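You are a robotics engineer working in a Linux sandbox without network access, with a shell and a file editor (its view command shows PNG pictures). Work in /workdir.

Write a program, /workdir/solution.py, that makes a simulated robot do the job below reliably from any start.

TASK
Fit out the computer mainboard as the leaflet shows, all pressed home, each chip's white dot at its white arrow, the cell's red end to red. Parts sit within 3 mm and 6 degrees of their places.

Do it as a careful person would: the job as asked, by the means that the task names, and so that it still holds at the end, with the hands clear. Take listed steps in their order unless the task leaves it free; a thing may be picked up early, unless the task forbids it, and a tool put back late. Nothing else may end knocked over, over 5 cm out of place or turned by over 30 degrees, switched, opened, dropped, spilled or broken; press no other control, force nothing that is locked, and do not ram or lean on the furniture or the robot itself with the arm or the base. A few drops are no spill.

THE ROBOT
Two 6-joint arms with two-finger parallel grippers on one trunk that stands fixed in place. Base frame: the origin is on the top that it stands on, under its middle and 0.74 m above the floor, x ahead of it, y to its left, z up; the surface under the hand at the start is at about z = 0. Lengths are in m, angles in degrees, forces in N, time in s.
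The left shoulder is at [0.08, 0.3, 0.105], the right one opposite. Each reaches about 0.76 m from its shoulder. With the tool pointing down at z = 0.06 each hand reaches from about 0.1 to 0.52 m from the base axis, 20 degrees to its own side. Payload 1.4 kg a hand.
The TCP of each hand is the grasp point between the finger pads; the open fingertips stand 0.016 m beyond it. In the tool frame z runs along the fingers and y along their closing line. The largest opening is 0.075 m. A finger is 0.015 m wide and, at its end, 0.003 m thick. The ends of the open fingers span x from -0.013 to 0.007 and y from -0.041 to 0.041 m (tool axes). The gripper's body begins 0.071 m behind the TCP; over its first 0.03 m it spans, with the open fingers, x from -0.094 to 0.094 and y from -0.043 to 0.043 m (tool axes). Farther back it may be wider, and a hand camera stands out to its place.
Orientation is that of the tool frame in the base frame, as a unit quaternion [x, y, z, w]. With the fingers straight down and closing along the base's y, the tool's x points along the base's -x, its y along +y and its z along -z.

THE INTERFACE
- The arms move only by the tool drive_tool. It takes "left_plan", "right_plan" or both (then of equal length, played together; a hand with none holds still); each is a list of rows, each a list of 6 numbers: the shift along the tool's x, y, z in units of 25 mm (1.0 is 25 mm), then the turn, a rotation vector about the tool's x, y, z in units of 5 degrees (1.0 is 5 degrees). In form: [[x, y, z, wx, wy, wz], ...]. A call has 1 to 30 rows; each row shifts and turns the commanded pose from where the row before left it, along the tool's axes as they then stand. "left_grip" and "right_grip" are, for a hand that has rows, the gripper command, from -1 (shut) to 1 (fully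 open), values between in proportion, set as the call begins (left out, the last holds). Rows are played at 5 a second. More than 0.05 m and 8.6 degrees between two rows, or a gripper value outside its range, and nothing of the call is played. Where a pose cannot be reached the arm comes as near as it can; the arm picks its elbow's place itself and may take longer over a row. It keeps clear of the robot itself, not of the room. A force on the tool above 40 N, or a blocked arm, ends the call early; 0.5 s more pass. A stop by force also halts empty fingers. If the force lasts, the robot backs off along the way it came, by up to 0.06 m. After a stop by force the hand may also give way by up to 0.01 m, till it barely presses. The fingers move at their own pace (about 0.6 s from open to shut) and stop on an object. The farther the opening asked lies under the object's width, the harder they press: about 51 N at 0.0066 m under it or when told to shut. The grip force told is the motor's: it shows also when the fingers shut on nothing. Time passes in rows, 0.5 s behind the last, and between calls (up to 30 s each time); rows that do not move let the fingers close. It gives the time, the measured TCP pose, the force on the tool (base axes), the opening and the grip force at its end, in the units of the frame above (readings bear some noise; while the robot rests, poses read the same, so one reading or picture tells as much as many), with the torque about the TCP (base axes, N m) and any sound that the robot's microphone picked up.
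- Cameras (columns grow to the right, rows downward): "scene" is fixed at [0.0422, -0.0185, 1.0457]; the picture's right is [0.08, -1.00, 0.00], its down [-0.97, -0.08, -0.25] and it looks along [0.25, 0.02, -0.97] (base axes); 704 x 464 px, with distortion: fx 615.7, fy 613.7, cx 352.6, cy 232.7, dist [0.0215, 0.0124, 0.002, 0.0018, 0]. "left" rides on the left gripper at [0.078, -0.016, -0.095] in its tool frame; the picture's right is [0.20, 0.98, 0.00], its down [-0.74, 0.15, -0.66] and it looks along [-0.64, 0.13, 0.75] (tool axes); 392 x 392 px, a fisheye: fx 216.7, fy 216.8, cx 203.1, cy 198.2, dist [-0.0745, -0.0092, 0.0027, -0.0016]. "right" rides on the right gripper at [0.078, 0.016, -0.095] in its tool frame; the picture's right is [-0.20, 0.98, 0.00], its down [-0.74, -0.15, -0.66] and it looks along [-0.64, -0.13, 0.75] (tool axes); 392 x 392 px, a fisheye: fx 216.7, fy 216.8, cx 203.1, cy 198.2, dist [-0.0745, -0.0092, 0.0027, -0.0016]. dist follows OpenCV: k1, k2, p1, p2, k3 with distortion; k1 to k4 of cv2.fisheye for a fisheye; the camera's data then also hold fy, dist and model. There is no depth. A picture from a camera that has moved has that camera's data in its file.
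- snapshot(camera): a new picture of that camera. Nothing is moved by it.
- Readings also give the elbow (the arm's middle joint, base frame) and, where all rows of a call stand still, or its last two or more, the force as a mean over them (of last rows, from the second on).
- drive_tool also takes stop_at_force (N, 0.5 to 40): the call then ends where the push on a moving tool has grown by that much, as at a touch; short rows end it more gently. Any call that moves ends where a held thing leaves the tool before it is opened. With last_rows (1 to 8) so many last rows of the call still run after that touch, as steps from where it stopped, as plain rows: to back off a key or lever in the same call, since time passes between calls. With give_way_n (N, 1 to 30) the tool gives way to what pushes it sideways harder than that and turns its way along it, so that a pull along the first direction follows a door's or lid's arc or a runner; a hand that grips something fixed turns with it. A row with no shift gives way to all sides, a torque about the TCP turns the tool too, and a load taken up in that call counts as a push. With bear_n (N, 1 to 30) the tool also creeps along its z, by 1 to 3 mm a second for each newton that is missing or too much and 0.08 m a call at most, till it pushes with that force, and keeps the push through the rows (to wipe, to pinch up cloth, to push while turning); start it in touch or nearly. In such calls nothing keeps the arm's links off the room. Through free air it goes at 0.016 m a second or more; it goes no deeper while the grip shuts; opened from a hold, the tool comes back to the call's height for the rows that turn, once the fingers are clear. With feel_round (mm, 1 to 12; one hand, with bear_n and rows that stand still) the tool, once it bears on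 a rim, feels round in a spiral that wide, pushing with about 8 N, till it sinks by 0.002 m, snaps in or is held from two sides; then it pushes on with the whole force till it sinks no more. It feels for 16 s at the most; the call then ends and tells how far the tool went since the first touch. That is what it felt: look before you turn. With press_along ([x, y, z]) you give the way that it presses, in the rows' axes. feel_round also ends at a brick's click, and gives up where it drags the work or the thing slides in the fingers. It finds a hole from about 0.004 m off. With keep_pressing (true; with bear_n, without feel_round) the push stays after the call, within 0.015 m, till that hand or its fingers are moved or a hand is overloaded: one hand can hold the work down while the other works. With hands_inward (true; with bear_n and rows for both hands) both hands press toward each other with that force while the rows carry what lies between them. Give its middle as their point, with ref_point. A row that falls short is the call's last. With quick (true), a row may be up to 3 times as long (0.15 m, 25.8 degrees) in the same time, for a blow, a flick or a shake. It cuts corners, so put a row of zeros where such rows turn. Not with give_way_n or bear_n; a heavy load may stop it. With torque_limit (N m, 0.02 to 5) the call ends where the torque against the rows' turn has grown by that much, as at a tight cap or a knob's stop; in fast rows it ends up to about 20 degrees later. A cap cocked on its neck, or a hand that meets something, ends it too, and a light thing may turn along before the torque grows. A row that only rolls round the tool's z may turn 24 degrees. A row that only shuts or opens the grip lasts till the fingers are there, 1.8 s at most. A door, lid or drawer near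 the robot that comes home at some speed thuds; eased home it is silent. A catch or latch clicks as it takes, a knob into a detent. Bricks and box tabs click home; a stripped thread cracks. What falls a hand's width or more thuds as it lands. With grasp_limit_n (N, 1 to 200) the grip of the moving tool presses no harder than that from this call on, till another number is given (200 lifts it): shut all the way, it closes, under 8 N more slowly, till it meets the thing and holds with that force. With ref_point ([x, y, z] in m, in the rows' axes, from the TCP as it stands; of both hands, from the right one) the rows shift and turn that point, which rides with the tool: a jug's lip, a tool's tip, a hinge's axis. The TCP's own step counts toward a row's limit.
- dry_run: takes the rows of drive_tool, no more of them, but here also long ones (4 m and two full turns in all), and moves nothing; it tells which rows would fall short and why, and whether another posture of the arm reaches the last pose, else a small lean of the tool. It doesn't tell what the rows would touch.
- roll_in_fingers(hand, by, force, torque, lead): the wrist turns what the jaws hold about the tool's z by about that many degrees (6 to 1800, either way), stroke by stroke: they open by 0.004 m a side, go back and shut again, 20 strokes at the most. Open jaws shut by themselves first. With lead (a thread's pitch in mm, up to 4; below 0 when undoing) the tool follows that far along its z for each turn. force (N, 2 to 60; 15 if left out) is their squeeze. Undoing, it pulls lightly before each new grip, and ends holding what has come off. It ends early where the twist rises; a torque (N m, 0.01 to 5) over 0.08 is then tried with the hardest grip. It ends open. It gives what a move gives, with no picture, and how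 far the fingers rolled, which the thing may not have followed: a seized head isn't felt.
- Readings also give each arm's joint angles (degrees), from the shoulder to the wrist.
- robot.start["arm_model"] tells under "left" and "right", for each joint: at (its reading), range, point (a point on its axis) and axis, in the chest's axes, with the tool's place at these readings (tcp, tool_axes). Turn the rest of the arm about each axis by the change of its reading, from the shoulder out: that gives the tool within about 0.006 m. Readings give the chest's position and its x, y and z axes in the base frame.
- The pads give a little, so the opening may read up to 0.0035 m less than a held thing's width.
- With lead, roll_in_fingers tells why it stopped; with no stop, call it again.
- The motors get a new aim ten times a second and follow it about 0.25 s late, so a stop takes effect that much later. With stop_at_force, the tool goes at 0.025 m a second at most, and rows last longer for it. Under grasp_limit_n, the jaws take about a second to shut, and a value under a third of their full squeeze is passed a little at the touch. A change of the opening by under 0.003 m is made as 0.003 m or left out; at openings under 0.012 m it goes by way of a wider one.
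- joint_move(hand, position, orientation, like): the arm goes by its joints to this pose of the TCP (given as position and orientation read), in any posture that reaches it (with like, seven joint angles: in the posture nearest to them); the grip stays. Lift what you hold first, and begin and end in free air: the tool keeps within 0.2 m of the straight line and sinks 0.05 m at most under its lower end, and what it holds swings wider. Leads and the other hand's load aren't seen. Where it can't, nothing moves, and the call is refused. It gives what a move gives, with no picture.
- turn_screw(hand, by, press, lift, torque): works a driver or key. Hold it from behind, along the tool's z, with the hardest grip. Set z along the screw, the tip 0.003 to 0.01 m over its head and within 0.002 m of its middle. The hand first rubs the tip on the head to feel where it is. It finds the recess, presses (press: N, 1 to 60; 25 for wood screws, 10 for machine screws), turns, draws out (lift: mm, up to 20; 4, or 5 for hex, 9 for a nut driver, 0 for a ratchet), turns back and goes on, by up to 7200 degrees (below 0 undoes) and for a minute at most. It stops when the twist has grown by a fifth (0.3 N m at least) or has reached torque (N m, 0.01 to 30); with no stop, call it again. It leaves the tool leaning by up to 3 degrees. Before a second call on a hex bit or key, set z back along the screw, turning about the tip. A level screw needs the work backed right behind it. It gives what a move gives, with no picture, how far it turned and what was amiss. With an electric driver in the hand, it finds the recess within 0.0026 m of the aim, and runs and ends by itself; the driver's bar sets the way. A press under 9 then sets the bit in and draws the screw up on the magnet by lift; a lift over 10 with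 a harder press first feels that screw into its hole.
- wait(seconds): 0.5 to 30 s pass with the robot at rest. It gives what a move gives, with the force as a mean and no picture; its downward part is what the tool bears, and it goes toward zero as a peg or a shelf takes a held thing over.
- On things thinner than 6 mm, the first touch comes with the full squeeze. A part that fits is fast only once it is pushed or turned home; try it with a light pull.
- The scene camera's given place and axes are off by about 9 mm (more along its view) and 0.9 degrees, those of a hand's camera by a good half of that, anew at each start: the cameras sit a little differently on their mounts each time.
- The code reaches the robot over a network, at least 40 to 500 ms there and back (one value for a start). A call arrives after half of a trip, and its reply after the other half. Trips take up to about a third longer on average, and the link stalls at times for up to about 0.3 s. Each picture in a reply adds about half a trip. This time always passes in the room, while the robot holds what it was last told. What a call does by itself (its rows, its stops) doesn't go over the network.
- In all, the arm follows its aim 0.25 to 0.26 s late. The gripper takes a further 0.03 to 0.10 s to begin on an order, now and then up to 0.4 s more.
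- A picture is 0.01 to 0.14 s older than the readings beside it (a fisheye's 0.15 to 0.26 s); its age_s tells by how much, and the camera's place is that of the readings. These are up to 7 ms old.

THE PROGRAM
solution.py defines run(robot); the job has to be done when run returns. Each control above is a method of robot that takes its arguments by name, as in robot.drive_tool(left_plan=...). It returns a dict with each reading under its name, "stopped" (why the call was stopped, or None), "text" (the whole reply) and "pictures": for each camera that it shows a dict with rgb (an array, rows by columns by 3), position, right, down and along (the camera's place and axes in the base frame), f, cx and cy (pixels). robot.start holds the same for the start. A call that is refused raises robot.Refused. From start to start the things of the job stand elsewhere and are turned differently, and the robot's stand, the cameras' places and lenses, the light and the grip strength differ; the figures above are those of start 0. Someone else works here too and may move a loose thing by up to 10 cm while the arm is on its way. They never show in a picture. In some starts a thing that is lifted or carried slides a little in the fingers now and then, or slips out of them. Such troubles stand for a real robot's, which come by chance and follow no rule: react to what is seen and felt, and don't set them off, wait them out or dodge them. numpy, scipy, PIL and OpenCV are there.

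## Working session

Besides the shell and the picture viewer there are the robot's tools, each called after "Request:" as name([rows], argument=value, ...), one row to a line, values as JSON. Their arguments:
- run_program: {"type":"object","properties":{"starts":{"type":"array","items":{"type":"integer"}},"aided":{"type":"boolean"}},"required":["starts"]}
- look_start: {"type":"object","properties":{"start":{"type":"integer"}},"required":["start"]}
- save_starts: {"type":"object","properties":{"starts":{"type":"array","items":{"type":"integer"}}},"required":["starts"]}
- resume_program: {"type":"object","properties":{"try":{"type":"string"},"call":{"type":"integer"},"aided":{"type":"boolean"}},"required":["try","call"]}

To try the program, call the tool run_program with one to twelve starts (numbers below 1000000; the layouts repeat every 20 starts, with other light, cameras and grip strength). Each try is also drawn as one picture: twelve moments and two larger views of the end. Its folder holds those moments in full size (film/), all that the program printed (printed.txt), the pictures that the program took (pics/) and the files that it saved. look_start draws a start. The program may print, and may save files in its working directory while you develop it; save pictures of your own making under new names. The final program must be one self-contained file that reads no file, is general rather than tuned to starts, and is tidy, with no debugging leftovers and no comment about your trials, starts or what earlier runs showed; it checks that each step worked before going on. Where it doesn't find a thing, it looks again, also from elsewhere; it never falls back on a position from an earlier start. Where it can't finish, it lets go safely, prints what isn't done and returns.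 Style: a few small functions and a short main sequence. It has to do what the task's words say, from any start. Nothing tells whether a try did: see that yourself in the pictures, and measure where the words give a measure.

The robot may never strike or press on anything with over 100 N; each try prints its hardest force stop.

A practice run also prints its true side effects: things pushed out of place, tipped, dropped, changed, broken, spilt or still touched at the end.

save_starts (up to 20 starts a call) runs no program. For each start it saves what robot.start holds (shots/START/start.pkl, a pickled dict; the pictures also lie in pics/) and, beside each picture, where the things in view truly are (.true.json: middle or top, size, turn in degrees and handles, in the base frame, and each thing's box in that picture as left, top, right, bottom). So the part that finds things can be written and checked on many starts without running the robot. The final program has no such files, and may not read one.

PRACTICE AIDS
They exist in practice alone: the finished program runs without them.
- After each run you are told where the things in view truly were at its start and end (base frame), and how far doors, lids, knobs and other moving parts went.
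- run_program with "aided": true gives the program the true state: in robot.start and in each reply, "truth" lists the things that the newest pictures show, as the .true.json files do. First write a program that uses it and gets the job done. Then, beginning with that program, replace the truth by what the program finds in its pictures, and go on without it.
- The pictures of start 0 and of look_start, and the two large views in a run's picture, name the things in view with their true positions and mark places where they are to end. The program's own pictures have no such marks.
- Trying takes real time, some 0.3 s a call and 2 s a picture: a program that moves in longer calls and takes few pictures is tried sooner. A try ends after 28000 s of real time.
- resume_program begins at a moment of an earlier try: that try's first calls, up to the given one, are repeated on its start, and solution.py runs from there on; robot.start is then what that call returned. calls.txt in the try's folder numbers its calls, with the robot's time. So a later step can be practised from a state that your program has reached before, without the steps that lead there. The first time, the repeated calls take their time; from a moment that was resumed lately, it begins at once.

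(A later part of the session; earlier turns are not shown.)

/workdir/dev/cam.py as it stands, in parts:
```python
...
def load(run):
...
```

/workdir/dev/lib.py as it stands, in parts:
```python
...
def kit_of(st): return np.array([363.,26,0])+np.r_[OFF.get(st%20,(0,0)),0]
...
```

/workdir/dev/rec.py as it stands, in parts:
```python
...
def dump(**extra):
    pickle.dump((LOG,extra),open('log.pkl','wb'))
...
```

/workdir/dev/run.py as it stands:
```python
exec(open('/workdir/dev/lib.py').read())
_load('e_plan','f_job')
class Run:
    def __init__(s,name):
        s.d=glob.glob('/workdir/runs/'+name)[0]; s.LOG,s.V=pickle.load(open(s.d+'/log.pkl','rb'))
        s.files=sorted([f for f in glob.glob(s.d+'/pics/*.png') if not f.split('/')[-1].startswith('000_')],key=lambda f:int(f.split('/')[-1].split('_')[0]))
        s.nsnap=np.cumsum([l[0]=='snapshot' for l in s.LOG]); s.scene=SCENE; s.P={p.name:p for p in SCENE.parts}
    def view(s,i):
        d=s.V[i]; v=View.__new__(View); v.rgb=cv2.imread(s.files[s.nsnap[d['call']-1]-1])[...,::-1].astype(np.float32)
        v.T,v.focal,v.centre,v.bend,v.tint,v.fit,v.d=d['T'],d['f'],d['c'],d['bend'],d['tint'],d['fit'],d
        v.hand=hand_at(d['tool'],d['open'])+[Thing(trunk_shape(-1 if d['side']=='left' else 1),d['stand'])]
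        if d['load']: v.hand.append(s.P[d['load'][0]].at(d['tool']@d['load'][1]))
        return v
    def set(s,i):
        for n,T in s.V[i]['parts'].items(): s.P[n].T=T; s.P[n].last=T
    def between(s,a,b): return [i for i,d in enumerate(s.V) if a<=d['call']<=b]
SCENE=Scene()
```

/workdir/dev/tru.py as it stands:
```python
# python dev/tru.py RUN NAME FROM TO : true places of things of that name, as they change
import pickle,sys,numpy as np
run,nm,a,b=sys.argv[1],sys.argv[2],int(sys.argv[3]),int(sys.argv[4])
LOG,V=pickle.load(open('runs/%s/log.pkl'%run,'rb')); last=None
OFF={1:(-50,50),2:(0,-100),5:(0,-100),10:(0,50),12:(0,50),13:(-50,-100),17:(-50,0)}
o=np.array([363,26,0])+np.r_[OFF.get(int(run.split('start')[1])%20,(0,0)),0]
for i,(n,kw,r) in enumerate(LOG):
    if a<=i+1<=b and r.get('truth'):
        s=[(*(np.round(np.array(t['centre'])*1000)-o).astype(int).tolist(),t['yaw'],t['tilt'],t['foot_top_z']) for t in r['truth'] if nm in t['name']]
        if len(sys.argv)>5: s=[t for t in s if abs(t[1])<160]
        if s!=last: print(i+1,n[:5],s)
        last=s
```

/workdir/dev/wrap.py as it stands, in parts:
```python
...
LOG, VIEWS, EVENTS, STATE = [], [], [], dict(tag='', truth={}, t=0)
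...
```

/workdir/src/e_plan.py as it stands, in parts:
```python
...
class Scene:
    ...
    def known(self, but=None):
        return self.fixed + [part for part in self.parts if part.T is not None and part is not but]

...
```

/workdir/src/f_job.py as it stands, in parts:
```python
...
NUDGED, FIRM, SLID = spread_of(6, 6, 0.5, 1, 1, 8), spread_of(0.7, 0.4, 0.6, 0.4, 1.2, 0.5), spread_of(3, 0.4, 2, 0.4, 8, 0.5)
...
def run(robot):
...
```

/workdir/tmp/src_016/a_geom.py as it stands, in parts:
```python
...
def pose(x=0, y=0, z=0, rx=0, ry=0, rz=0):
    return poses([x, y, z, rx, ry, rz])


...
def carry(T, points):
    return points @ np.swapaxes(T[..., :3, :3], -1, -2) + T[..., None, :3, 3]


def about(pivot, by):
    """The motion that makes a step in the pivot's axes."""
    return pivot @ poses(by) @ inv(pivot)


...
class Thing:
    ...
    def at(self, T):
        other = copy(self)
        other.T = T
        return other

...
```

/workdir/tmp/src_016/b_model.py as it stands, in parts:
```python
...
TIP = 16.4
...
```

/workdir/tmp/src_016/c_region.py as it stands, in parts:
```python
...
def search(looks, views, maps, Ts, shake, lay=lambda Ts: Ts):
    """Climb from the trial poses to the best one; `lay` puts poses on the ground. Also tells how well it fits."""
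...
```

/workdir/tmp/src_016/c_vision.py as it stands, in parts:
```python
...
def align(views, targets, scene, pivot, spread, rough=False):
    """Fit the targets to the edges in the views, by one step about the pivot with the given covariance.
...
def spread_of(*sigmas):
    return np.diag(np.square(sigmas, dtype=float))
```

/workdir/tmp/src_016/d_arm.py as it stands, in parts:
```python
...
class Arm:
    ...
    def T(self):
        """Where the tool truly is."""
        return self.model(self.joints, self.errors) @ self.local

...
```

```bash
cd /workdir && cat src/c_vision.py
```

```text
# ---------------------------------------------------------------- pictures

HUES = np.array([[0.333, 0.707, -0.408], [0.333, 0, 0.816], [0.333, -0.707, -0.408]])


class View:
    """A hand camera's picture, taken from the pose T past the hand's own parts."""

    def __init__(self, picture, T=None, hand=()):
        self.rgb, self.T, self.hand, self.fit = picture['rgb'].astype(np.float32), T, hand, 0
        self.focal, self.centre = np.array([picture['f'], picture['fy']]), np.array([picture['cx'], picture['cy']])
        self.bend, self.tint = np.r_[picture['dist'][3::-1], 1], np.zeros(3)

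    def pixels(self, local):
        """Where points, given in the camera's axes, show in the picture."""
        off_axis = np.hypot(local[..., 0], local[..., 1]) + 1e-9
        angle = np.minimum(np.arctan2(off_axis, local[..., 2]), 1.4)
        return local[..., :2] * (angle * np.polyval(self.bend, angle ** 2) / off_axis)[..., None] * self.focal + self.centre

    def project(self, points):
        return self.pixels(carry(inv(self.T), points))

    def rays(self, pixels):
        flat = (pixels - self.centre) / self.focal
        radius, angles = norm(flat, axis=-1, keepdims=True) + 1e-9, np.linspace(0, 1.4, 500)
        angle = np.interp(radius, angles * np.polyval(self.bend, angles ** 2), angles)
        return np.concatenate([flat * np.sin(angle) / radius, np.cos(angle)], -1) @ self.T[:3, :3].T

    def shows(self, pixels):
        return ((norm((pixels - self.centre) / self.focal, axis=-1) < 0.93)
                & (pixels > 6).all(-1) & (pixels < np.array(self.rgb.shape[1::-1]) - 7).all(-1))


def sample(image, pixels, how=cv2.INTER_LINEAR):
    return cv2.remap(image, pixels.astype(np.float32), None, how)


def repainted(part, view):
    """A shiny part with its bare metal in the colours that it mirrors in the view."""
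    points, owners, solids = carry(part.T, part.looks.points), part.looks.owners, [copy(solid) for solid in part.solids]
    rays = points - view.T[:3, 3]
    distances = norm(rays, axis=1)
    shown = cast([part] + view.hand, view.T[:3, 3], rays / distances[:, None])[0] > distances - 0.3
    seen = (sample(view.rgb, view.project(points)[None])[0] + 12) / np.exp(view.tint @ inv(HUES)) - 12
    up = part.looks.normals @ part.T[2, :3] > 0.6
    for k, solid in enumerate(solids):
        for name, on in ('colour', up), ('side_colour', ~up):
            if solid.mirror and np.sum(on & shown & (owners == k)) > 4:
                setattr(solid, name, tuple(np.median(seen[on & shown & (owners == k)], 0).tolist()))
    return Thing(solids, part.T)


def outline(view, targets, scene):
    """The targets' edge points that should show in the view: places, pixels, normals and colour steps."""
    as_seen = {target: repainted(target, view) for target in targets if target.shiny}
    targets, scene = ([as_seen.get(thing, thing) for thing in things] for things in (targets, scene))
    points = np.vstack([carry(t.T, t.samples[:, :3]) for t in targets])
    along = np.vstack([t.samples[:, 3:] @ t.T[:3, :3].T for t in targets])
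    own = np.vstack([t.colours for t in targets])
    pixels = view.project(points)
    tangent = view.project(points + 0.1 * along) - pixels
    keep = view.shows(pixels) & (norm(tangent, axis=1) > 0.04)
    points, own, pixels, tangent = points[keep], own[keep], pixels[keep], tangent[keep]
    normal = tangent[:, ::-1] * [-1, 1] / norm(tangent, axis=1, keepdims=True)
    beside = pixels[:, None] + normal[:, None] * np.array([-1.6, -0.25, 0.25, 1.6])[:, None]
    depth, colour = cast(scene + view.hand, view.T[:3, 3], view.rays(beside).reshape(-1, 3))
    depth, colour = depth.reshape(-1, 4) - norm(points - view.T[:3, 3], axis=1)[:, None], colour.reshape(-1, 4, 3)
    change = colour[:, 2] - colour[:, 1]
    contrast = norm(change, axis=1)
    mine = ((colour[:, 1:3] == own[:, None]).all(2) & (abs(depth[:, 1:3]) < 3)).any(1) & (depth[:, 1:3].min(1) > -3)
    keep = mine & (contrast > 35) & (norm(colour[:, [0, 3]] - colour[:, [1, 2]], axis=2).max(1) < 0.3 * contrast)
    return points[keep], pixels[keep], normal[keep], change[keep]


def agreement(gradient, change, penalty):
    """How much of a colour gradient goes the way of the expected colour step."""
    along = (gradient * change).sum(-1) / norm(change, axis=-1)
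    return along - penalty * np.sqrt(np.maximum((gradient ** 2).sum(-1) - along ** 2, 0))


def measure(view, pixels, normal, change, reach):
    """How far along its normal each edge really lies, and how clearly it shows."""
    offsets = np.arange(-reach - 2.5, reach + 2.6, 0.5)
    line = pixels[:, None] + normal[:, None] * offsets[:, None]
    profile = np.mean([sample(view.rgb, line + k * normal[:, None, ::-1] * [1, -1], cv2.INTER_CUBIC) for k in (-1, 0, 1)], 0)
    taps = np.arange(-4, 5)[None] * 0.5
    kernel = taps * np.exp(-taps ** 2)
    kernel /= (kernel * taps).sum()
    offsets, change = offsets[4:-4], change[:, None]
    clear = agreement(cv2.filter2D(profile, -1, kernel)[:, 4:-4], change, 0.7)
    steep = agreement(cv2.filter2D(np.maximum(profile / 255, 0) ** 2.2, -1, kernel)[:, 4:-4], change, 0)
    peak = (steep[:, 1:-1] >= steep[:, :-2]) & (steep[:, 1:-1] > steep[:, 2:])
    worth = np.minimum(clear, 0.15 * norm(change, axis=2) + 0.2 * clear) * np.exp(-0.5 * (offsets / reach) ** 2)
    worth = np.where(peak, worth[:, 1:-1], -1)
    i, j = np.arange(len(worth)), worth.argmax(1) + 1
    a, b, c = steep[i, j - 1], steep[i, j], steep[i, j + 1]
    return offsets[j] + 0.25 * (a - c) / np.minimum(a - 2 * b + c, -1e-9), np.where(worth.max(1) > 0, clear[i, j], 0)


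def evolve(score, trials, spread, rounds):
    """The best of the trial steps after some rounds of crossing and shaking the best ones."""
    rng = np.random.default_rng(0)
    for k in range(rounds):
        best = trials[np.argsort(-score(trials, k))[:40]]
        a, b, c = (best[rng.integers(0, n, 700)] for n in (10, 40, 40))
        trials = np.vstack([best, a + 0.5 * (b - c) + rng.multivariate_normal(np.zeros(6), spread, 700) * 0.1 * 0.8 ** k])
    return best[0]


def rough_step(views, targets, scene, pivot, spread):
    """The step about the pivot, within the spread, that lays the targets' outline on the pictures' edges."""
    rng = np.random.default_rng(0)
    outlines = [outline(view, targets, scene) for view in views]
    blurs = (5, 4, 3, 2.5, 2, 1.5, 1.2)

    def score(trials, k):
        total = -0.02 * (trials @ inv(spread) * trials).sum(1)
        for view, (points, _, normal, change) in zip(views, outlines):
            i = rng.permutation(len(points))[:300]
            if len(i):
                pixels = view.pixels(carry(inv(view.T) @ pivot @ poses(trials) @ inv(pivot), points[i]))
                soft = cv2.GaussianBlur(view.rgb, (0, 0), blurs[k])
                gradient = (sample(soft, pixels + normal[i]) - sample(soft, pixels - normal[i])) * blurs[k] / 2
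                total += np.clip(agreement(gradient, change[i], 0.5), 0, 12).mean(1)
        return total

    return evolve(score, rng.multivariate_normal(np.zeros(6), spread, 3000), spread, len(blurs))


def align(views, targets, scene, pivot, spread, rough=False):
    """Fit the targets to the edges in the views, by one step about the pivot with the given covariance.

    Gives the step, its remaining covariance, and the share and number of the edge points that then fit;
    in the share, a point counts by how much it tells about the pose.
    """
    before = [t.T for t in targets]
    total = rough_step(views, targets, scene, pivot, spread) if rough else np.zeros(6)
    left, share, count = spread, 0, 0
    for reach in (4, 3, 2, 2):
        moved = pivot @ poses(total)
        for target, T in zip(targets, before):
            target.T = moved @ inv(pivot) @ T
        rows = []
        for view in views:
            points, pixels, normal, change = outline(view, targets, scene)
            if len(points):
                shifted = view.project(carry(pivot @ poses(total + 0.01 * np.eye(6)) @ inv(moved), points))
                rows.append(np.c_[((shifted - pixels) * normal).sum(2).T / 0.01,
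                                  np.transpose(measure(view, pixels, normal, change, reach))])
        if not rows:
            break
        slopes, off, clear = np.vstack(rows)[:, :6], *np.vstack(rows)[:, 6:].T
        more = np.zeros(6)
        for width in reach * np.array([1, 0.5, 0.3, 0.2]):
            weight = np.clip(clear / 12, 0, 1) ** 2 / (1 + ((off - slopes @ more) / width) ** 2) ** 2
            left = inv(slopes.T @ (slopes * weight[:, None]) + inv(spread))
            more = left @ (slopes.T @ (weight * off) - inv(spread) @ total)
        fits = (abs(off - slopes @ more) < 0.7) & (clear > 3)
        tells = (slopes @ inv(slopes.T @ slopes + np.eye(6) / 9) * slopes).sum(1)
        total, share, count = total + more, tells @ fits / tells.sum(), fits.sum()
    for target, T in zip(targets, before):
        target.T = T
    return total, left, share, count


def refit(view, thing, scene, pivot, usual, wide, sure):
    """A thing's pose in a view, within the usual spread unless one within the wide spread fits far better; and the fit."""
    near, far = (align([view], [thing], scene + [thing], pivot, spread, spread is wide) for spread in (usual, wide))
    off, _, fit, _ = far if far[2] * far[3] > 1.25 * near[2] * near[3] + 4 and far[2] > sure else near
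    return about(pivot, off) @ thing.T, fit


def spread_of(*sigmas):
    return np.diag(np.square(sigmas, dtype=float))
```

```bash
cd /workdir && sh dev/tr.sh 017_start90 370 396 | cut -c1-170; python dev/tru.py 017_start90 memory 372 396 | cut -c1-170 | head -30; cat dev/inhand.py; cat src/b_model.py | sed -n 60,139p
```

```text
[374] settle n=5 [0.45 -0.14 -0.21 0.11 -0.04 -0.13]
[376] picked o 2.7
[379] look 62 r [-22. -96. 70.] corr [-0.1 -0.1 -0.1 0. -0. 0.] fit 0.68 
[379] in hand [-1.01 -0. 0.18 0.03 -2.44 0.1] ['0.53/25', '0.77/27'] o 2.7
[380] settle n=1 [-0.83 0.26 0.46 0.4 0.16 0.06]
[381] look 63 r [-24. -95. 66.] corr [0.2 0.3 -0.2 0. 0. -0.] fit 0.68 
[381] in hand [-0.01 0.09 0.02 -0.03 -0.06 0.11] ['0.68/37', '0.72/38'] o 2.7
[382] settle n=1 [-0.15 0.53 0.78 -0.07 0.1 -0.08]
[383] set_on True n=2 [0.18 0.48 4.68 -0.07 0.1 -0.1]
[384] press [-0.84 1.3 2.28 0.02 0.02 -0.07] F [1.2 0.6 10.6] o 2.7
[385] press [-1.06 1.37 -0.24 -0.16 0.34 0.02] F [-0.8 -0.5 18.5] o 2.7
[386] press [-1.34 1.14 -1.24 -0.08 0.43 0.14] F [-0.3 -0.9 25.] o 2.7
[387] press [-3.14 0.72 -6.39 -0.51 1.31 0.05] F [-1.6 -2.8 28.2] o 2.7
[388] press [-0.92 1.33 1.06 -0. 0.51 0.09] F [-1.5 -2.3 2.] o 2.7
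[389] look 64 r [-23. -95. 57.] corr [0.8 -1.1 0.3 -0.1 -0.2 -0.1] fit 0.69 
[389] in hand [0.08 0.01 -0. -0.03 -0.04 -0.03] ['0.72/33', '0.76/35'] o 2.7
[391] look 65 r [-22. -94. 71.] corr [-0.1 0.8 -0.4 0.1 0. 0.1] fit 0.69 
[391] in hand [-0.06 -0.18 -0.05 0.04 -0. -0.06] ['0.78/27', '0.77/27'] o 2.7
[394] settle n=3 [0.27 -0.39 -0.22 -0.06 -0.14 -0.]
[395] look 66 r [-23. -96. 65.] corr [-0.1 -0.1 -0.1 -0.1 0.2 -0.1] fit 0.68 
[395] in hand [-0.02 0.06 0.01 -0.02 -0.04 0.07] ['0.61/30', '0.67/32'] o 2.7
372 drive [(-120, -255, 24, -90.0, 9, [0.014, 0.035]), (-1, -95, 39, -90.0, 1, [0.028, 0.05]), (-42, -255, 24, -90.0, 9, [0.014, 0.035]), (-3, -255, 24, -90.0, 9, [0.014,
375 drive [(-120, -255, 24, -90.0, 5, [0.014, 0.035]), (-1, -95, 39, -90.0, 1, [0.028, 0.05]), (-42, -255, 24, -90.0, 9, [0.014, 0.035]), (-3, -255, 24, -90.0, 9, [0.014,
376 drive [(-120, -256, 57, -90.0, 5, [0.046, 0.068]), (-1, -95, 39, -90.0, 1, [0.028, 0.05]), (-42, -255, 24, -90.0, 9, [0.014, 0.035]), (-3, -255, 24, -90.0, 9, [0.014,
377 drive [(-21, -97, 73, -91.0, 2, [0.062, 0.084]), (-1, -95, 39, -90.0, 1, [0.028, 0.05]), (-42, -255, 24, -90.0, 9, [0.014, 0.035]), (-3, -255, 24, -90.0, 9, [0.014, 0
378 drive [(-22, -96, 54, -90.0, 2, [0.043, 0.064]), (-1, -95, 39, -90.0, 1, [0.028, 0.05]), (-42, -255, 24, -90.0, 9, [0.014, 0.035]), (-3, -255, 24, -90.0, 9, [0.014, 0
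380 drive [(-24, -95, 49, -90.0, 2, [0.037, 0.061]), (-1, -95, 39, -90.0, 1, [0.028, 0.05]), (-42, -255, 24, -90.0, 9, [0.014, 0.035]), (-3, -255, 24, -90.0, 9, [0.014, 0
382 drive [(-23, -95, 46, -90.0, 3, [0.033, 0.059]), (-1, -95, 39, -90.0, 1, [0.028, 0.05]), (-42, -255, 24, -90.0, 9, [0.014, 0.035]), (-3, -255, 24, -90.0, 9, [0.014, 0
383 drive [(-23, -95, 44, -90.0, 3, [0.032, 0.057]), (-1, -95, 39, -90.0, 1, [0.028, 0.05]), (-42, -255, 24, -90.0, 9, [0.014, 0.035]), (-3, -255, 24, -90.0, 9, [0.014, 0
384 drive [(-23, -95, 43, -90.0, 3, [0.03, 0.056]), (-1, -95, 39, -90.0, 1, [0.028, 0.05]), (-42, -255, 24, -90.0, 9, [0.014, 0.035]), (-3, -255, 24, -90.0, 9, [0.014, 0.
385 drive [(-23, -95, 41, -90.0, 3, [0.029, 0.054]), (-1, -95, 39, -90.0, 0, [0.028, 0.05]), (-42, -255, 24, -90.0, 9, [0.014, 0.035]), (-3, -255, 24, -90.0, 9, [0.014, 0
387 drive [(-23, -95, 41, -90.0, 3, [0.029, 0.053]), (-1, -95, 39, -90.0, 0, [0.028, 0.05]), (-42, -255, 24, -90.0, 9, [0.014, 0.035]), (-3, -255, 24, -90.0, 9, [0.014, 0
388 drive [(-23, -95, 41, -90.0, 2, [0.029, 0.053]), (-1, -95, 39, -90.0, 0, [0.028, 0.05]), (-42, -255, 24, -90.0, 9, [0.014, 0.035]), (-3, -255, 24, -90.0, 9, [0.014, 0
390 drive [(-22, -93, 55, -90.0, 2, [0.043, 0.067]), (-1, -95, 39, -90.0, 0, [0.028, 0.05]), (-42, -255, 24, -90.0, 9, [0.014, 0.035]), (-3, -255, 24, -90.0, 9, [0.014, 0
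392 drive [(-24, -97, 46, -90.0, 3, [0.033, 0.058]), (-1, -95, 39, -90.0, 0, [0.028, 0.05]), (-42, -255, 24, -90.0, 9, [0.014, 0.035]), (-3, -255, 24, -90.0, 9, [0.014, 0
393 drive [(-24, -97, 46, -90.0, 3, [0.034, 0.059]), (-1, -95, 39, -90.0, 0, [0.028, 0.05]), (-42, -255, 24, -90.0, 9, [0.014, 0.035]), (-3, -255, 24, -90.0, 9, [0.014, 0
394 drive [(-23, -96, 49, -91.0, 3, [0.036, 0.061]), (-1, -95, 39, -90.0, 0, [0.028, 0.05]), (-42, -255, 24, -90.0, 9, [0.014, 0.035]), (-3, -255, 24, -90.0, 9, [0.014, 0
396 drive [(-24, -96, 46, -91.0, 2, [0.034, 0.058]), (-1, -95, 39, -90.0, 0, [0.028, 0.05]), (-42, -255, 24, -90.0, 9, [0.014, 0.035]), (-3, -255, 24, -90.0, 9, [0.014, 0
# believed against true place of the load at the last look before each first press
exec(open('/workdir/dev/run.py').read())
import re
KEY={'chip':('chip','crystal'),'memory':('memory',),'fuse':('fuse',),'cell':('cell',),'can':('modulator',),'sink':('heat sink',)}
rows={}
for d in sorted(sum([glob.glob('runs/'+a+'*') for a in sys.argv[1:]],[])):
    R=Run(d[5:]); o=kit_of(int(d.split('start')[1])); seen=set()
    for i,v in enumerate(R.V[:-1]):
        w=R.V[i+1]
        if v['load'] and w['load'] and w['load'][0]==v['load'][0] and v['load'][0] not in seen:
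            p=R.P[w['load'][0]]; T=w['tool']@w['load'][1]
            if min(norm(T[:3,3]-h[:3,3]) for h in p.homes)>20: continue
            c=carry(T,((p.corners.max(0)+p.corners.min(0))/2)[None])[0]
            tr=[t for t in R.LOG[w['call']-1][2].get('truth') or [] if any(k in t['name'] for k in KEY[p.kind])]
            tr=[t for t in tr if norm(np.array(t['centre'])*1000-o-c)<7]
            if not tr: continue
            t=tr[0]; seen.add(p.name)
            rows.setdefault(p.kind,[]).append((d[5:],w['call'],p.name,c-(np.array(t['centre'])*1000-o),t['tilt'],np.degrees(np.arccos(T[2,2]))))
for k,r in rows.items():
    e=np.array([a[3] for a in r]); print(k,len(r),'mean',e.mean(0),'sd',e.std(0),'true tilt',np.percentile([a[4] for a in r],[50,90,100]))
    for a in r:
        if abs(a[3]-e.mean(0))[:2].max()>1.3 or abs(a[4]-a[5])>2.5: print('    ',a[0],a[1],a[2],a[3].round(1),'tilt',a[4],'believed %.1f'%a[5])
                   for x, length in zip((-110, -40, 30, 100), lengths)]
    return solids


def room_shape():
    """The wall, and what lies beyond the table."""
    return [box(900, (-600, -521), (0, 900), VAGUE, 0), box((300, 900), 900, (0, 1), VAGUE, 0)]


def stand_shape(margin):
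    """The leaflet on its stand, with a margin to both sides."""
    return [Solid([(x, s * (210 + margin), z) for x, z in ((158, 0), (336, 270), (345, 0)) for s in (-1, 1)], VAGUE, 0)]


def leaflet_shape():
    return [Solid([(x + 0.66 * z, y, z) for x, y, z in product((front, 160.5), (-half, half), zs)], colour, 4)
            for front, half, zs, colour in ((160, 210, (1, 200), WHITE), (159.9, 195, (27, 199), GREEN))]


def chip_shape(length, width, colour, mark):
    """Origin in the middle of the top, the dot toward +y."""
    solids = [box(width, length, (-4.5, 0), colour, 1.5), disc(0, length - 4.9, (0, 0.03), 1.7, WHITE, 1)]
    solids += [box((s * (width - 0.3), s * (width + 1.1)), length - 0.8, (-8, -2), VAGUE, 0) for s in (-1, 1)]
    if mark:
        solids.append(box(5.5, 8.1, (0, 0.05), mark, 1) if mark == GOLD else disc(0, 0, (0, 0.05), 4.3, mark, 1))
    return solids


def memory_shape():
    """Origin in the middle of the top edge, the chips toward -x."""
    return [box(0.6, 44.7, (-21, 0), GREEN)] + [box((-3.1, -0.6), around(y, 9), (-12.3, -2.2), BLACK) for y in (-27, 0, 27)]


def cell_shape():
    return [rod((-5.6, 12), 7.3, BLUE), rod((-12, -5.6), 7.3, RED)]


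def fuse_shape():
    return [rod((-10, 10), 2.7, WHITE)] + [rod((s * 10, s * 16), 3.1, CAPS) for s in (-1, 1)]


def modulator_shape():
    jack = Solid([(x, a - 10.4, b - 7.9) for a, b in ring(4.1, 12) for x in (13.85, 21.6)], GOLD, 1)
    return [box(13.84, 21.89, (-18.2, -0.05), METAL, 1.2), box(13.85, 21.9, (-0.05, 0), METAL, 1.2),
            box(8, (-6, 18), (0.85, 0.9), YELLOW, 1), box((-9.9, -8), (-4.3, 16), (-23.4, -18.2), GOLD, 1), jack]


def sink_shape():
    """The gaps between the fins count as dark stripes."""
    return ([box(9.6, 25.9, (-12.4, 0), METAL, 1.2), box(9.5, 28.5, (-14.2, -12.4), METAL, 1.2)]
            + [box(around(x, 1.4), 25.95, (-12, 0.05), GAPS, 1.2) for x in (-6.66, -2.22, 2.22, 6.66)]
            + [box(6, (s * 26.4, s * 28.5), (-18, -14.2), METAL, 1) for s in (-1, 1)])


def finger_shape(side):
    """A finger in the tool's axes, with its pad at y = 0."""
    def section(z, back, front, thick):
        return [(x, side * y, z) for x in (back, front) for y in (0.2, 0.2 + thick)]
    tip, knee, root = section(16, -6, 6.7, 2.8), section(-14, -28.5, 8.4, 6.7), section(-45, -49, 9.2, 18.7)
    return [Solid(tip + knee, HAND, 1), Solid(knee + root, HAND, 0), Solid(root + section(-62, -90, 10, 28), HAND, 0)]


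FINGERS = {side: Thing(finger_shape(side)) for side in (-1, 1)}
PALM = Thing([box((-94, 14), 52, (-100, -62), HAND, 0)])
TIP = 16.4


def hand_at(T, opening):
    return [FINGERS[side].at(T @ pose(y=side * opening / 2)) for side in (-1, 1)] + [PALM.at(T)]


def trunk_shape(other_side):
    """The camera's pole, the arms' feet and the other arm at rest, in the robot's base frame."""
    y = 300 * other_side
    return ([disc(0, 0, (0, 900), 55, VAGUE, 0), box((0, 510), around(y, 65), (170, 420), VAGUE, 0),
             box((290, 510), around(y, 65), (85, 170), VAGUE, 0)]
            + [disc(60, s * 300, (0, 145), 46, VAGUE, 0) for s in (-1, 1)]
            + [box((10, 110), (s * 160, s * 385), (0, 6), VAGUE, 0) for s in (-1, 1)])
```

```bash
cd /workdir && cat > tmp/t50.py <<'E'
# large in-hand corrections and what followed
import sys,re,glob,pickle,numpy as np
for d in sorted(sum([glob.glob('runs/'+a+'*') for a in sys.argv[1:]],[])):
    L=open(d+'/trace.txt').read().split('\n'); name=''; k=0
    for i,l in enumerate(L):
        m=re.search(r'===== (.*)',l)
        if m: name=m.group(1); k=0
        if 'in hand' in l:
            k+=1
            v=np.array(re.search(r'in hand \[(.*?)\]',l).group(1).split(),float)
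            if abs(v[4])>1.3 or abs(v[0])>1.2 or abs(v[2])>1.0:
                j=i
                while j<len(L)-1 and '=====' not in L[j]: j+=1
                n=sum('set_on' in x for x in L[i:j]); sn=sum('snap' in x and 'TEXT' in x for x in L[i:j])
                print(d[5:],l.split()[0],name[:12],'k',k,v.round(1),re.findall(r"'(.*?)'",l),'set_ons',n,'snap',sn)
E
python tmp/t50.py 015 016 017 | cut -c1-170
```

```text
015_start40 [603 modulator k 1 [-0.6 -0.4  0.9  0.  -1.6 -0.2] ['0.70/258', '0.89/319'] set_ons 0 snap 0
015_start47 [523 modulator k 1 [-1.4  0.  -0.3 -0.   1.3 -0. ] ['0.64/181', '0.64/180'] set_ons 1 snap 1
015_start47 [584 heat sink k 1 [-1.4  0.  -0.9 -0.   1.6  0. ] ['0.17/11', '0.84/52'] set_ons 0 snap 0
015_start54 [472 cell k 1 [-1.5 -0.1 -0.8 -0.  -0.5  0. ] ['0.66/29', '0.84/37'] set_ons 1 snap 1
015_start54 [572 heat sink k 2 [-4.5  0.  -1.2 -0.   9.   0. ] ['0.55/6', '0.87/26'] set_ons 3 snap 1
015_start57 [638 modulator k 1 [-0.2 -0.   0.   0.1 -1.4 -0.2] ['0.93/204', '0.92/201'] set_ons 2 snap 1
015_start59 [501 modulator k 1 [-0.6 -0.1  0.2 -0.1  1.6  0.2] ['0.54/152', '0.69/192'] set_ons 1 snap 1
016_start41 [329 memory modul k 1 [-0.9 -0.  -0.1  0.  -1.7  0. ] ['0.60/27', '0.83/30'] set_ons 3 snap 1
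016_start49 [687 heat sink k 2 [ 1.5  0.   0.2 -0.1 -0.1  0.1] ['0.76/311', '0.65/293'] set_ons 1 snap 1
016_start51 [318 memory modul k 1 [-1.8 -0.  -0.4  0.   1.4 -0. ] ['0.39/20', '0.77/28'] set_ons 1 snap 1
016_start51 [374 memory modul k 1 [-1.4  0.  -0.1  0.   0.9 -0. ] ['0.52/32', '0.73/34'] set_ons 1 snap 1
016_start51 [652 heat sink k 3 [ 0.1 -0.2  0.1 -0.2  1.5 -0.5] ['0.82/285', '0.77/279'] set_ons 3 snap 1
016_start51 [685 heat sink k 9 [-0.1 -0.  -0.2 -0.1  1.4 -0.4] ['0.77/291', '0.00/0'] set_ons 1 snap 1
016_start55 [263 left port ch k 1 [-0.6 -0.   0.   0.   2.2  0. ] ['0.75/19', '0.95/23'] set_ons 1 snap 1
016_start55 [498 modulator k 1 [-0.7 -0.1 -0.3  0.   1.5 -0. ] ['0.62/147', '0.62/146'] set_ons 1 snap 1
016_start63 [489 memory modul k 1 [-1.3 -0.  -0.4  0.1  0.5  0. ] ['0.63/33', '0.83/38'] set_ons 1 snap 1
016_start65 [283 sound chip k 1 [-1.6  0.2  0.2 -0.   2.5 -0.1] ['0.56/10', '0.82/14'] set_ons 1 snap 1
016_start67 [417 memory modul k 1 [-1.8  0.2  0.6  0.  -3.9  0.2] ['0.56/25', '0.84/30'] set_ons 7 snap 1
016_start72 [366 memory modul k 1 [-1.9 -0.  -0.5  0.   0.3  0. ] ['0.44/26', '0.79/35'] set_ons 1 snap 1
016_start72 [426 memory modul k 1 [-1.5 -0.1 -0.4  0.1  0.8 -0. ] ['0.38/20', '0.72/29'] set_ons 1 snap 1
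016_start77 [419 memory modul k 1 [-1.2 -0.  -0.1  0.  -2.2  0.1] ['0.55/26', '0.84/31'] set_ons 1 snap 1
016_start79 [379 memory modul k 1 [-1.2 -0.1 -0.5  0.   0.2 -0. ] ['0.63/35', '0.85/40'] set_ons 1 snap 1
016_start79 [408 memory modul k 1 [-1.6 -0.1 -0.3  0.1 -0.1  0. ] ['0.38/19', '0.73/26'] set_ons 1 snap 1
016_start79 [551 modulator k 1 [-1.7  0.1 -0.8 -0.1  0.4  0.2] ['0.72/215', '0.81/224'] set_ons 0 snap 0
017_start62 [136 clock crysta k 1 [ 1.2  0.1  0.  -0.  -2.   0. ] ['0.55/11', '0.76/17'] set_ons 0 snap 0
017_start62 [140 clock crysta k 2 [ 1.   0.  -0.1 -0.  -9.4  0. ] ['0.56/13', '0.74/20'] set_ons 0 snap 0
017_start80 [585 modulator k 1 [-0.5 -0.2  1.3  0.1 -2.7 -0.3] ['0.83/313', '0.87/319'] set_ons 0 snap 0
017_start80 [614 modulator k 1 [-0.3 -0.1 -0.2 -0.  -2.  -0.1] ['0.82/184', '0.80/185'] set_ons 1 snap 1
017_start84 [387 memory modul k 1 [-1.2 -0.1 -0.7  0.   1.3  0. ] ['0.47/28', '0.78/34'] set_ons 1 snap 1
017_start86 [338 memory modul k 1 [-1.8  0.   0.   0.  -1.4  0. ] ['0.33/17', '0.84/26'] set_ons 1 snap 1
017_start90 [379 memory modul k 1 [-1.  -0.   0.2  0.  -2.4  0.1] ['0.53/25', '0.77/27'] set_ons 10 snap 0
017_start90 [606 memory modul k 1 [-1.  -0.1  0.1  0.1 -2.1 -0. ] ['0.68/38', '0.91/41'] set_ons 1 snap 1
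017_start93 [418 memory modul k 1 [-1.  -0.  -0.2  0.  -1.8  0. ] ['0.36/17', '0.77/26'] set_ons 1 snap 1
017_start93 [538 cell k 1 [-1.1  0.   1.  -0.  -2.5 -0. ] ['0.56/25', '0.79/34'] set_ons 1 snap 1
017_start94 [65 processor k 1 [-1.2 -0.  -0.5  0.   0.  -0. ] ['0.86/111', '0.86/112'] set_ons 1 snap 1
017_start94 [523 modulator k 1 [-0.9  0.2  0.5 -0.3  1.7  0.2] ['0.66/236', '0.62/204'] set_ons 0 snap 0
017_start96 [548 modulator k 1 [ 0.2  0.1 -0.1 -0.  -2.2  0.2] ['0.51/154', '0.52/158'] set_ons 1 snap 1
017_start96 [582 heat sink k 1 [-0.2 -0.  -0.3  0.3 -2.  -0.5] ['0.69/46', '0.79/81'] set_ons 1 snap 1
017_start97 [337 memory modul k 1 [-0.9  0.   0.2  0.  -2.   0. ] ['0.45/20', '0.75/25'] set_ons 1 snap 1
017_start97 [604 modulator k 1 [-1.3  0.1 -0.2 -0.   2.2  0.1] ['0.42/131', '0.45/136'] set_ons 1 snap 1
017_start98 [671 modulator k 1 [-1.3 -0.3 -0.  -0.1  2.1 -0.1] ['0.70/196', '0.72/201'] set_ons 1 snap 1
```

```bash
cd /workdir && cat > tmp/t51.py <<'E'
# in-hand hypotheses at the first two looks against truth
exec(open('/workdir/dev/run.py').read())
KEY={'chip':('chip','crystal'),'memory':('memory',),'fuse':('fuse',),'cell':('cell',),'can':('modulator',),'sink':('heat sink',)}
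H=dict(firm=(FIRM,False),tight=(spread_of(0.7,0.4,0.6,0.4,0.3,0.5),False),shift=(spread_of(2,0.4,0.6,0.4,0.3,0.5),True),slid=(SLID,True))
out=[]
for d in sorted(sum([glob.glob('runs/'+a+'*') for a in sys.argv[2:]],[])):
    R=Run(d[5:]); o=kit_of(int(d.split('start')[1]))
    for i,v in enumerate(R.V):
        if not v['load'] or (i and R.V[i-1]['load']): continue
        p=R.P[v['load'][0]]; held=v['load'][1]
        for k in (0,1):
            if i+k>=len(R.V) or not R.V[i+k]['load']: continue
            w=R.V[i+k]; R.set(i+k); view=R.view(i+k); view.hand=view.hand[:-1]; load=p.at(w['tool']@held)
            mid=((p.corners.max(0)+p.corners.min(0))/2)[None]
            c=carry(load.T,mid)[0]
            tr=[t for t in R.LOG[w['call']-1][2].get('truth') or [] if any(q in t['name'] for q in KEY[p.kind])]
            tr=[t for t in tr if norm(np.array(t['centre'])*1000-o-c)<7]
            if not tr: continue
            t=tr[0]; pivot=w['tool']@pose(z=TIP-4); res={'grip':(load.T,np.zeros(6),0,0)}
            for n,(S,r) in H.items():
                off,_,fit,cnt=align([view],[load],R.scene.known()+[load],pivot,S,r); res[n]=(about(pivot,off)@load.T,off,fit,cnt)
            out.append(dict(run=d[5:],call=w['call'],k=k,name=p.name,kind=p.kind,t=t,true=np.array(t['centre'])*1000-o,res=res,tool=w['tool'],mid=mid,corners=p.corners))
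pickle.dump(out,open(sys.argv[1],'wb'))
E
(OMP_NUM_THREADS=1 python tmp/t51.py tmp/h1.pkl 017 015_start4 > tmp/o1 2>&1 &) ; time OMP_NUM_THREADS=1 python tmp/t51.py tmp/h2.pkl 016 015_start5 | tail -5; sleep 20; cat tmp/o1; ls -la tmp/h?.pkl
```

```text
-rw-r--r-- 1 agent agent 1148697 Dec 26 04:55 tmp/h1.pkl
-rw-r--r-- 1 agent agent 1133473 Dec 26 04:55 tmp/h2.pkl
real	2m12.493s
user	2m9.333s
sys	0m1.602s
```

```bash
cd /workdir && cat > tmp/t52.py <<'E'
exec(open('/workdir/dev/lib.py').read())
D=pickle.load(open('tmp/h1.pkl','rb'))+pickle.load(open('tmp/h2.pkl','rb'))
def errs(r,T):
    c=carry(T,r['mid'])[0]; e=(c-r['true'])@r['tool'][:3,:3]
    t=r['t']; L=np.ptp(r['corners'],axis=0)
    if r['kind'] in('memory',):
        tt=np.degrees(np.arcsin(max(0,(t['foot_top_z'][1]-t['foot_top_z'][0])*1000-21.3)/89)); bt=abs(np.degrees(np.arcsin(T[2,1])))
    else: tt=t['tilt']; bt=np.degrees(np.arccos(min(1,abs(T[2,2]))))
    return np.r_[e,bt-tt]
for kind in ('chip','memory','can','sink','cell','fuse'):
  for k in (0,1):
    R=[r for r in D if r['kind']==kind and r['k']==k]
    if not R: continue
    print(kind,k,len(R))
    for n in ('grip','firm','tight','shift','slid'):
        E=np.array([errs(r,r['res'][n][0]) for r in R]); off=np.array([r['res'][n][1] for r in R]); f=np.array([r['res'][n][2:] for r in R])
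        print('   %-6s'%n,'mean',E.mean(0)[[0,2,3]].round(2),'sd',E.std(0)[[0,2,3]].round(2),'max',abs(E-E.mean(0)).max(0)[[0,2,3]].round(1),'off',off.mean(0)[[0,2,4]].round(2),off.std(0)[[0,2,4]].round(2),'fit',f.mean(0).round(2))
E
python tmp/t52.py | cut -c1-190
```

```text
chip 0 291
   grip   mean [ 0.08  0.09 -0.14] sd [0.46 0.48 0.71] max [1.4 2.7 6.6] off [0. 0. 0.] [0. 0. 0.] fit [0. 0.]
   firm   mean [-0.1  0.  -0.1] sd [0.36 0.47 0.7 ] max [2.  2.3 6.8] off [-0.18 -0.09  0.06] [0.29 0.15 0.19] fit [ 0.83 41.73]
   tight  mean [-0.11  0.   -0.14] sd [0.36 0.47 0.7 ] max [2.1 2.4 6.7] off [-0.19 -0.09  0.  ] [0.29 0.15 0.01] fit [ 0.83 41.59]
   shift  mean [-0.16  0.08 -0.14] sd [0.48 0.48 0.7 ] max [3.  2.8 6.7] off [-0.23 -0.01  0.  ] [0.5  0.08 0.01] fit [ 0.83 41.73]
   slid   mean [-0.1  -0.    0.44] sd [0.65 0.56 1.25] max [7.2 2.1 8.4] off [-0.18 -0.09  0.06] [0.67 0.42 1.53] fit [ 0.84 42.09]
chip 1 291
   grip   mean [ 0.08  0.15 -0.12] sd [0.5  0.49 0.67] max [1.4 2.5 5.7] off [0. 0. 0.] [0. 0. 0.] fit [0. 0.]
   firm   mean [-0.11  0.06 -0.12] sd [0.41 0.47 0.68] max [2.2 2.1 5.6] off [-0.19 -0.09  0.05] [0.3  0.15 0.17] fit [ 0.82 40.7 ]
   tight  mean [-0.11  0.06 -0.12] sd [0.4  0.47 0.67] max [2.2 2.1 5.7] off [-0.19 -0.09  0.  ] [0.3  0.15 0.01] fit [ 0.81 40.67]
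   shift  mean [-0.26  0.12 -0.12] sd [0.88 0.48 0.67] max [6.1 2.4 5.7] off [-0.34 -0.02  0.  ] [0.92 0.1  0.01] fit [ 0.8  40.49]
   slid   mean [-0.29 -0.04  1.07] sd [0.98 0.65 2.35] max [ 6.1  4.  10.7] off [-0.32 -0.19 -0.7 ] [0.95 0.52 2.65] fit [ 0.8  40.77]
memory 0 145
   grip   mean [ 0.6   0.58 -0.07] sd [0.65 0.54 0.26] max [1.7 1.6 1. ] off [0. 0. 0.] [0. 0. 0.] fit [0. 0.]
   firm   mean [ 0.46  0.53 -0.02] sd [0.62 0.53 0.28] max [1.7 1.6 1. ] off [-0.15 -0.05  0.06] [0.15 0.07 0.12] fit [ 0.61 28.53]
   tight  mean [ 0.45  0.53 -0.06] sd [0.62 0.53 0.26] max [1.7 1.6 1. ] off [-0.15 -0.05  0.  ] [0.15 0.07 0.01] fit [ 0.61 28.52]
   shift  mean [ 0.01  0.55 -0.07] sd [0.41 0.53 0.27] max [1.2 1.6 1. ] off [-0.59 -0.03  0.  ] [0.56 0.06 0.01] fit [ 0.71 30.34]
   slid   mean [-0.    0.39  1.02] sd [0.53 0.61 1.05] max [1.7 1.7 4.6] off [-0.59 -0.18 -0.19] [0.63 0.38 1.58] fit [ 0.72 30.42]
memory 1 145
   grip   mean [0.62 0.53 0.01] sd [0.61 0.56 0.25] max [1.5 2.  0.8] off [0. 0. 0.] [0. 0. 0.] fit [0. 0.]
   firm   mean [ 0.5   0.52 -0.  ] sd [0.51 0.54 0.24] max [1.5 2.  0.8] off [-0.12 -0.02  0.03] [0.22 0.07 0.12] fit [ 0.57 32.83]
   tight  mean [0.5  0.52 0.01] sd [0.51 0.54 0.25] max [1.5 2.  0.8] off [-0.12 -0.02  0.  ] [0.22 0.07 0.01] fit [ 0.57 32.79]
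   shift  mean [0.29 0.53 0.01] sd [0.44 0.54 0.25] max [1.4 1.9 0.8] off [-0.33 -0.    0.  ] [0.54 0.06 0.01] fit [ 0.61 33.61]
   slid   mean [0.29 0.59 0.89] sd [0.59 0.59 1.03] max [1.7 2.  3.5] off [-0.36  0.06  0.28] [0.63 0.33 1.56] fit [ 0.62 33.8 ]
can 0 53
   grip   mean [-0.03 -0.01 -2.53] sd [0.78 0.8  9.26] max [ 2.5  3.1 47.1] off [0. 0. 0.] [0. 0. 0.] fit [0. 0.]
   firm   mean [-0.43  0.   -1.99] sd [0.63 0.7  9.58] max [ 2.   3.  48.9] off [-0.38  0.06 -0.04] [0.46 0.32 1.06] fit [  0.72 176.68]
   tight  mean [-0.44  0.04 -2.49] sd [0.7  0.7  9.29] max [ 2.1  3.1 47.2] off [-0.41  0.05 -0.  ] [0.55 0.38 0.14] fit [  0.7 170.7]
   shift  mean [-0.55  0.17 -2.5 ] sd [0.76 0.71 9.29] max [ 2.   3.2 47.3] off [-0.53  0.19 -0.01] [0.73 0.39 0.12] fit [  0.7  170.98]
   slid   mean [-0.79  0.55 -1.05] sd [ 1.06  0.99 10.54] max [ 5.7  3.9 50.5] off [-0.76  0.66 -0.43] [1.07 0.8  4.33] fit [  0.74 177.  ]
can 1 36
   grip   mean [ 0.18  0.04 -0.35] sd [0.71 0.52 0.82] max [2.  1.1 1.8] off [0. 0. 0.] [0. 0. 0.] fit [0. 0.]
   firm   mean [-0.19  0.   -1.  ] sd [0.49 0.45 0.61] max [1.1 1.5 1.8] off [-0.37  0.04  0.01] [0.44 0.22 1.08] fit [  0.79 190.28]
   tight  mean [-0.23  0.01 -0.46] sd [0.61 0.48 0.78] max [1.3 1.5 1.7] off [-0.41 -0.02 -0.01] [0.56 0.27 0.12] fit [  0.76 183.69]
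   shift  mean [-0.36  0.15 -0.45] sd [0.63 0.49 0.8 ] max [1.6 1.3 1.7] off [-0.54  0.12 -0.02] [0.72 0.2  0.11] fit [  0.76 184.75]
   slid   mean [-0.61  0.64 -0.31] sd [1.16 0.5  2.  ] max [ 6.1  1.1 10.7] off [-0.8   0.67 -0.16] [1.   0.45 2.52] fit [  0.79 191.53]
sink 0 47
   grip   mean [ 0.18  0.67 -3.43] sd [ 1.12  0.7  19.17] max [  3.6   2.1 127.3] off [0. 0. 0.] [0. 0. 0.] fit [0. 0.]
   firm   mean [ 0.11  0.6  -3.45] sd [ 1.12  0.61 19.14] max [  3.6   1.7 127. ] off [-0.07 -0.08 -0.08] [0.27 0.18 0.29] fit [  0.52 176.23]
   tight  mean [ 0.12  0.6  -3.44] sd [ 1.12  0.61 19.17] max [  3.6   1.6 127.3] off [-0.06 -0.08 -0.01] [0.27 0.19 0.03] fit [  0.52 176.15]
   shift  mean [ 0.37  0.65 -3.43] sd [ 1.63  0.64 19.17] max [  5.1   1.6 127.3] off [ 0.19 -0.02 -0.01] [1.55 0.18 0.03] fit [  0.55 177.91]
   slid   mean [ 0.05  0.4  -2.18] sd [ 2.13  1.12 19.01] max [  7.5   3.5 124.4] off [-0.17 -0.26  0.9 ] [2.24 1.04 3.54] fit [  0.52 172.17]
sink 1 36
   grip   mean [ 0.31  0.79 -0.44] sd [1.26 0.84 0.62] max [4.1 2.8 1.5] off [0. 0. 0.] [0. 0. 0.] fit [0. 0.]
   firm   mean [ 0.23  0.71 -0.49] sd [1.25 0.79 0.6 ] max [4.4 2.5 1.4] off [-0.07 -0.08 -0.11] [0.29 0.2  0.32] fit [  0.61 198.53]
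   tight  mean [ 0.23  0.71 -0.46] sd [1.26 0.79 0.61] max [4.5 2.4 1.3] off [-0.07 -0.09 -0.01] [0.3  0.21 0.03] fit [  0.6  198.39]
   shift  mean [ 0.5   0.76 -0.45] sd [1.95 0.77 0.6 ] max [5.7 2.4 1.3] off [ 0.19 -0.03 -0.01] [1.58 0.17 0.03] fit [  0.65 201.5 ]
   slid   mean [0.05 0.68 1.35] sd [1.58 1.15 3.77] max [ 5.2  3.5 14.8] off [-0.28 -0.11  0.84] [1.7  0.88 4.31] fit [  0.64 199.11]
cell 0 36
   grip   mean [ -0.19   0.67 -11.02] sd [0.74 0.83 3.91] max [ 3.8  3.7 22.9] off [0. 0. 0.] [0. 0. 0.] fit [0. 0.]
   firm   mean [ -0.7    0.43 -11.07] sd [0.79 0.77 3.89] max [ 3.6  3.7 22.8] off [-0.49 -0.25 -0.17] [0.38 0.2  0.15] fit [ 0.62 26.42]
   tight  mean [ -0.69   0.42 -11.03] sd [0.78 0.77 3.91] max [ 3.6  3.7 22.9] off [-0.5  -0.25 -0.01] [0.39 0.21 0.01] fit [ 0.61 26.28]
   shift  mean [ -1.07   0.6  -11.02] sd [0.81 0.81 3.91] max [ 3.3  3.7 22.9] off [-0.88 -0.07 -0.  ] [0.55 0.08 0.  ] fit [ 0.64 27.69]
   slid   mean [ -1.05   0.56 -10.65] sd [0.85 0.88 3.9 ] max [ 4.   4.  22.6] off [-0.82 -0.11 -0.38] [0.44 0.52 0.88] fit [ 0.66 27.89]
cell 1 36
   grip   mean [ -0.07   0.69 -11.2 ] sd [0.43 0.6  3.91] max [ 1.2  2.  22.5] off [0. 0. 0.] [0. 0. 0.] fit [0. 0.]
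   firm   mean [ -0.55   0.47 -11.23] sd [0.49 0.57 3.85] max [ 1.3  1.9 22.2] off [-0.46 -0.22 -0.16] [0.3  0.14 0.11] fit [ 0.57 24.31]
   tight  mean [ -0.55   0.46 -11.2 ] sd [0.47 0.57 3.9 ] max [ 1.2  1.9 22.4] off [-0.47 -0.23 -0.01] [0.31 0.15 0.01] fit [ 0.57 24.17]
   shift  mean [ -0.95   0.62 -11.2 ] sd [0.59 0.56 3.91] max [ 1.9  1.9 22.5] off [-0.88 -0.07 -0.  ] [0.5  0.06 0.  ] fit [ 0.6  25.11]
   slid   mean [ -0.96   0.47 -10.91] sd [0.5  0.54 3.81] max [ 1.1  1.5 22.1] off [-0.81 -0.22 -0.61] [0.43 0.41 0.65] fit [ 0.61 25.39]
fuse 0 37
   grip   mean [  0.44  -0.21 -12.24] sd [0.58 0.54 4.97] max [ 1.3  1.4 19.5] off [0. 0. 0.] [0. 0. 0.] fit [0. 0.]
   firm   mean [  0.36  -0.26 -12.26] sd [0.52 0.49 4.99] max [ 1.4  1.2 19.7] off [-0.08 -0.05  0.03] [0.27 0.13 0.09] fit [ 0.44 19.38]
   tight  mean [  0.36  -0.26 -12.24] sd [0.53 0.49 4.97] max [ 1.4  1.2 19.5] off [-0.08 -0.05  0.  ] [0.27 0.13 0.01] fit [ 0.44 19.22]
   shift  mean [  0.62  -0.23 -12.24] sd [1.07 0.51 4.97] max [ 3.4  1.3 19.5] off [ 0.18 -0.01  0.  ] [1.13 0.07 0.  ] fit [ 0.4  18.41]
   slid   mean [  1.78  -0.15 -10.12] sd [3.35 0.51 5.28] max [ 6.3  1.2 19.2] off [ 1.35  0.08 -1.31] [3.4  0.61 3.11] fit [ 0.41 18.41]
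fuse 1 37
   grip   mean [  0.45  -0.23 -12.36] sd [0.54 0.57 4.84] max [ 1.2  1.5 19.5] off [0. 0. 0.] [0. 0. 0.] fit [0. 0.]
   firm   mean [  0.46  -0.24 -12.35] sd [0.52 0.56 4.85] max [ 1.3  1.4 19.6] off [ 0.01 -0.01  0.02] [0.05 0.06 0.04] fit [ 0.3  12.11]
   tight  mean [  0.46  -0.24 -12.36] sd [0.52 0.57 4.85] max [ 1.2  1.4 19.5] off [ 0.01 -0.01  0.  ] [0.05 0.06 0.  ] fit [ 0.31 12.19]
   shift  mean [  2.    -0.18 -12.36] sd [2.   0.58 4.84] max [ 4.3  1.4 19.5] off [ 1.55  0.05 -0.  ] [1.73 0.09 0.01] fit [ 0.28 12.73]
   slid   mean [ 4.21  0.06 -9.09] sd [1.87 0.64 5.28] max [ 4.6  1.5 20.7] off [ 3.79  0.32 -3.3 ] [1.84 0.5  2.14] fit [ 0.42 16.76]
```

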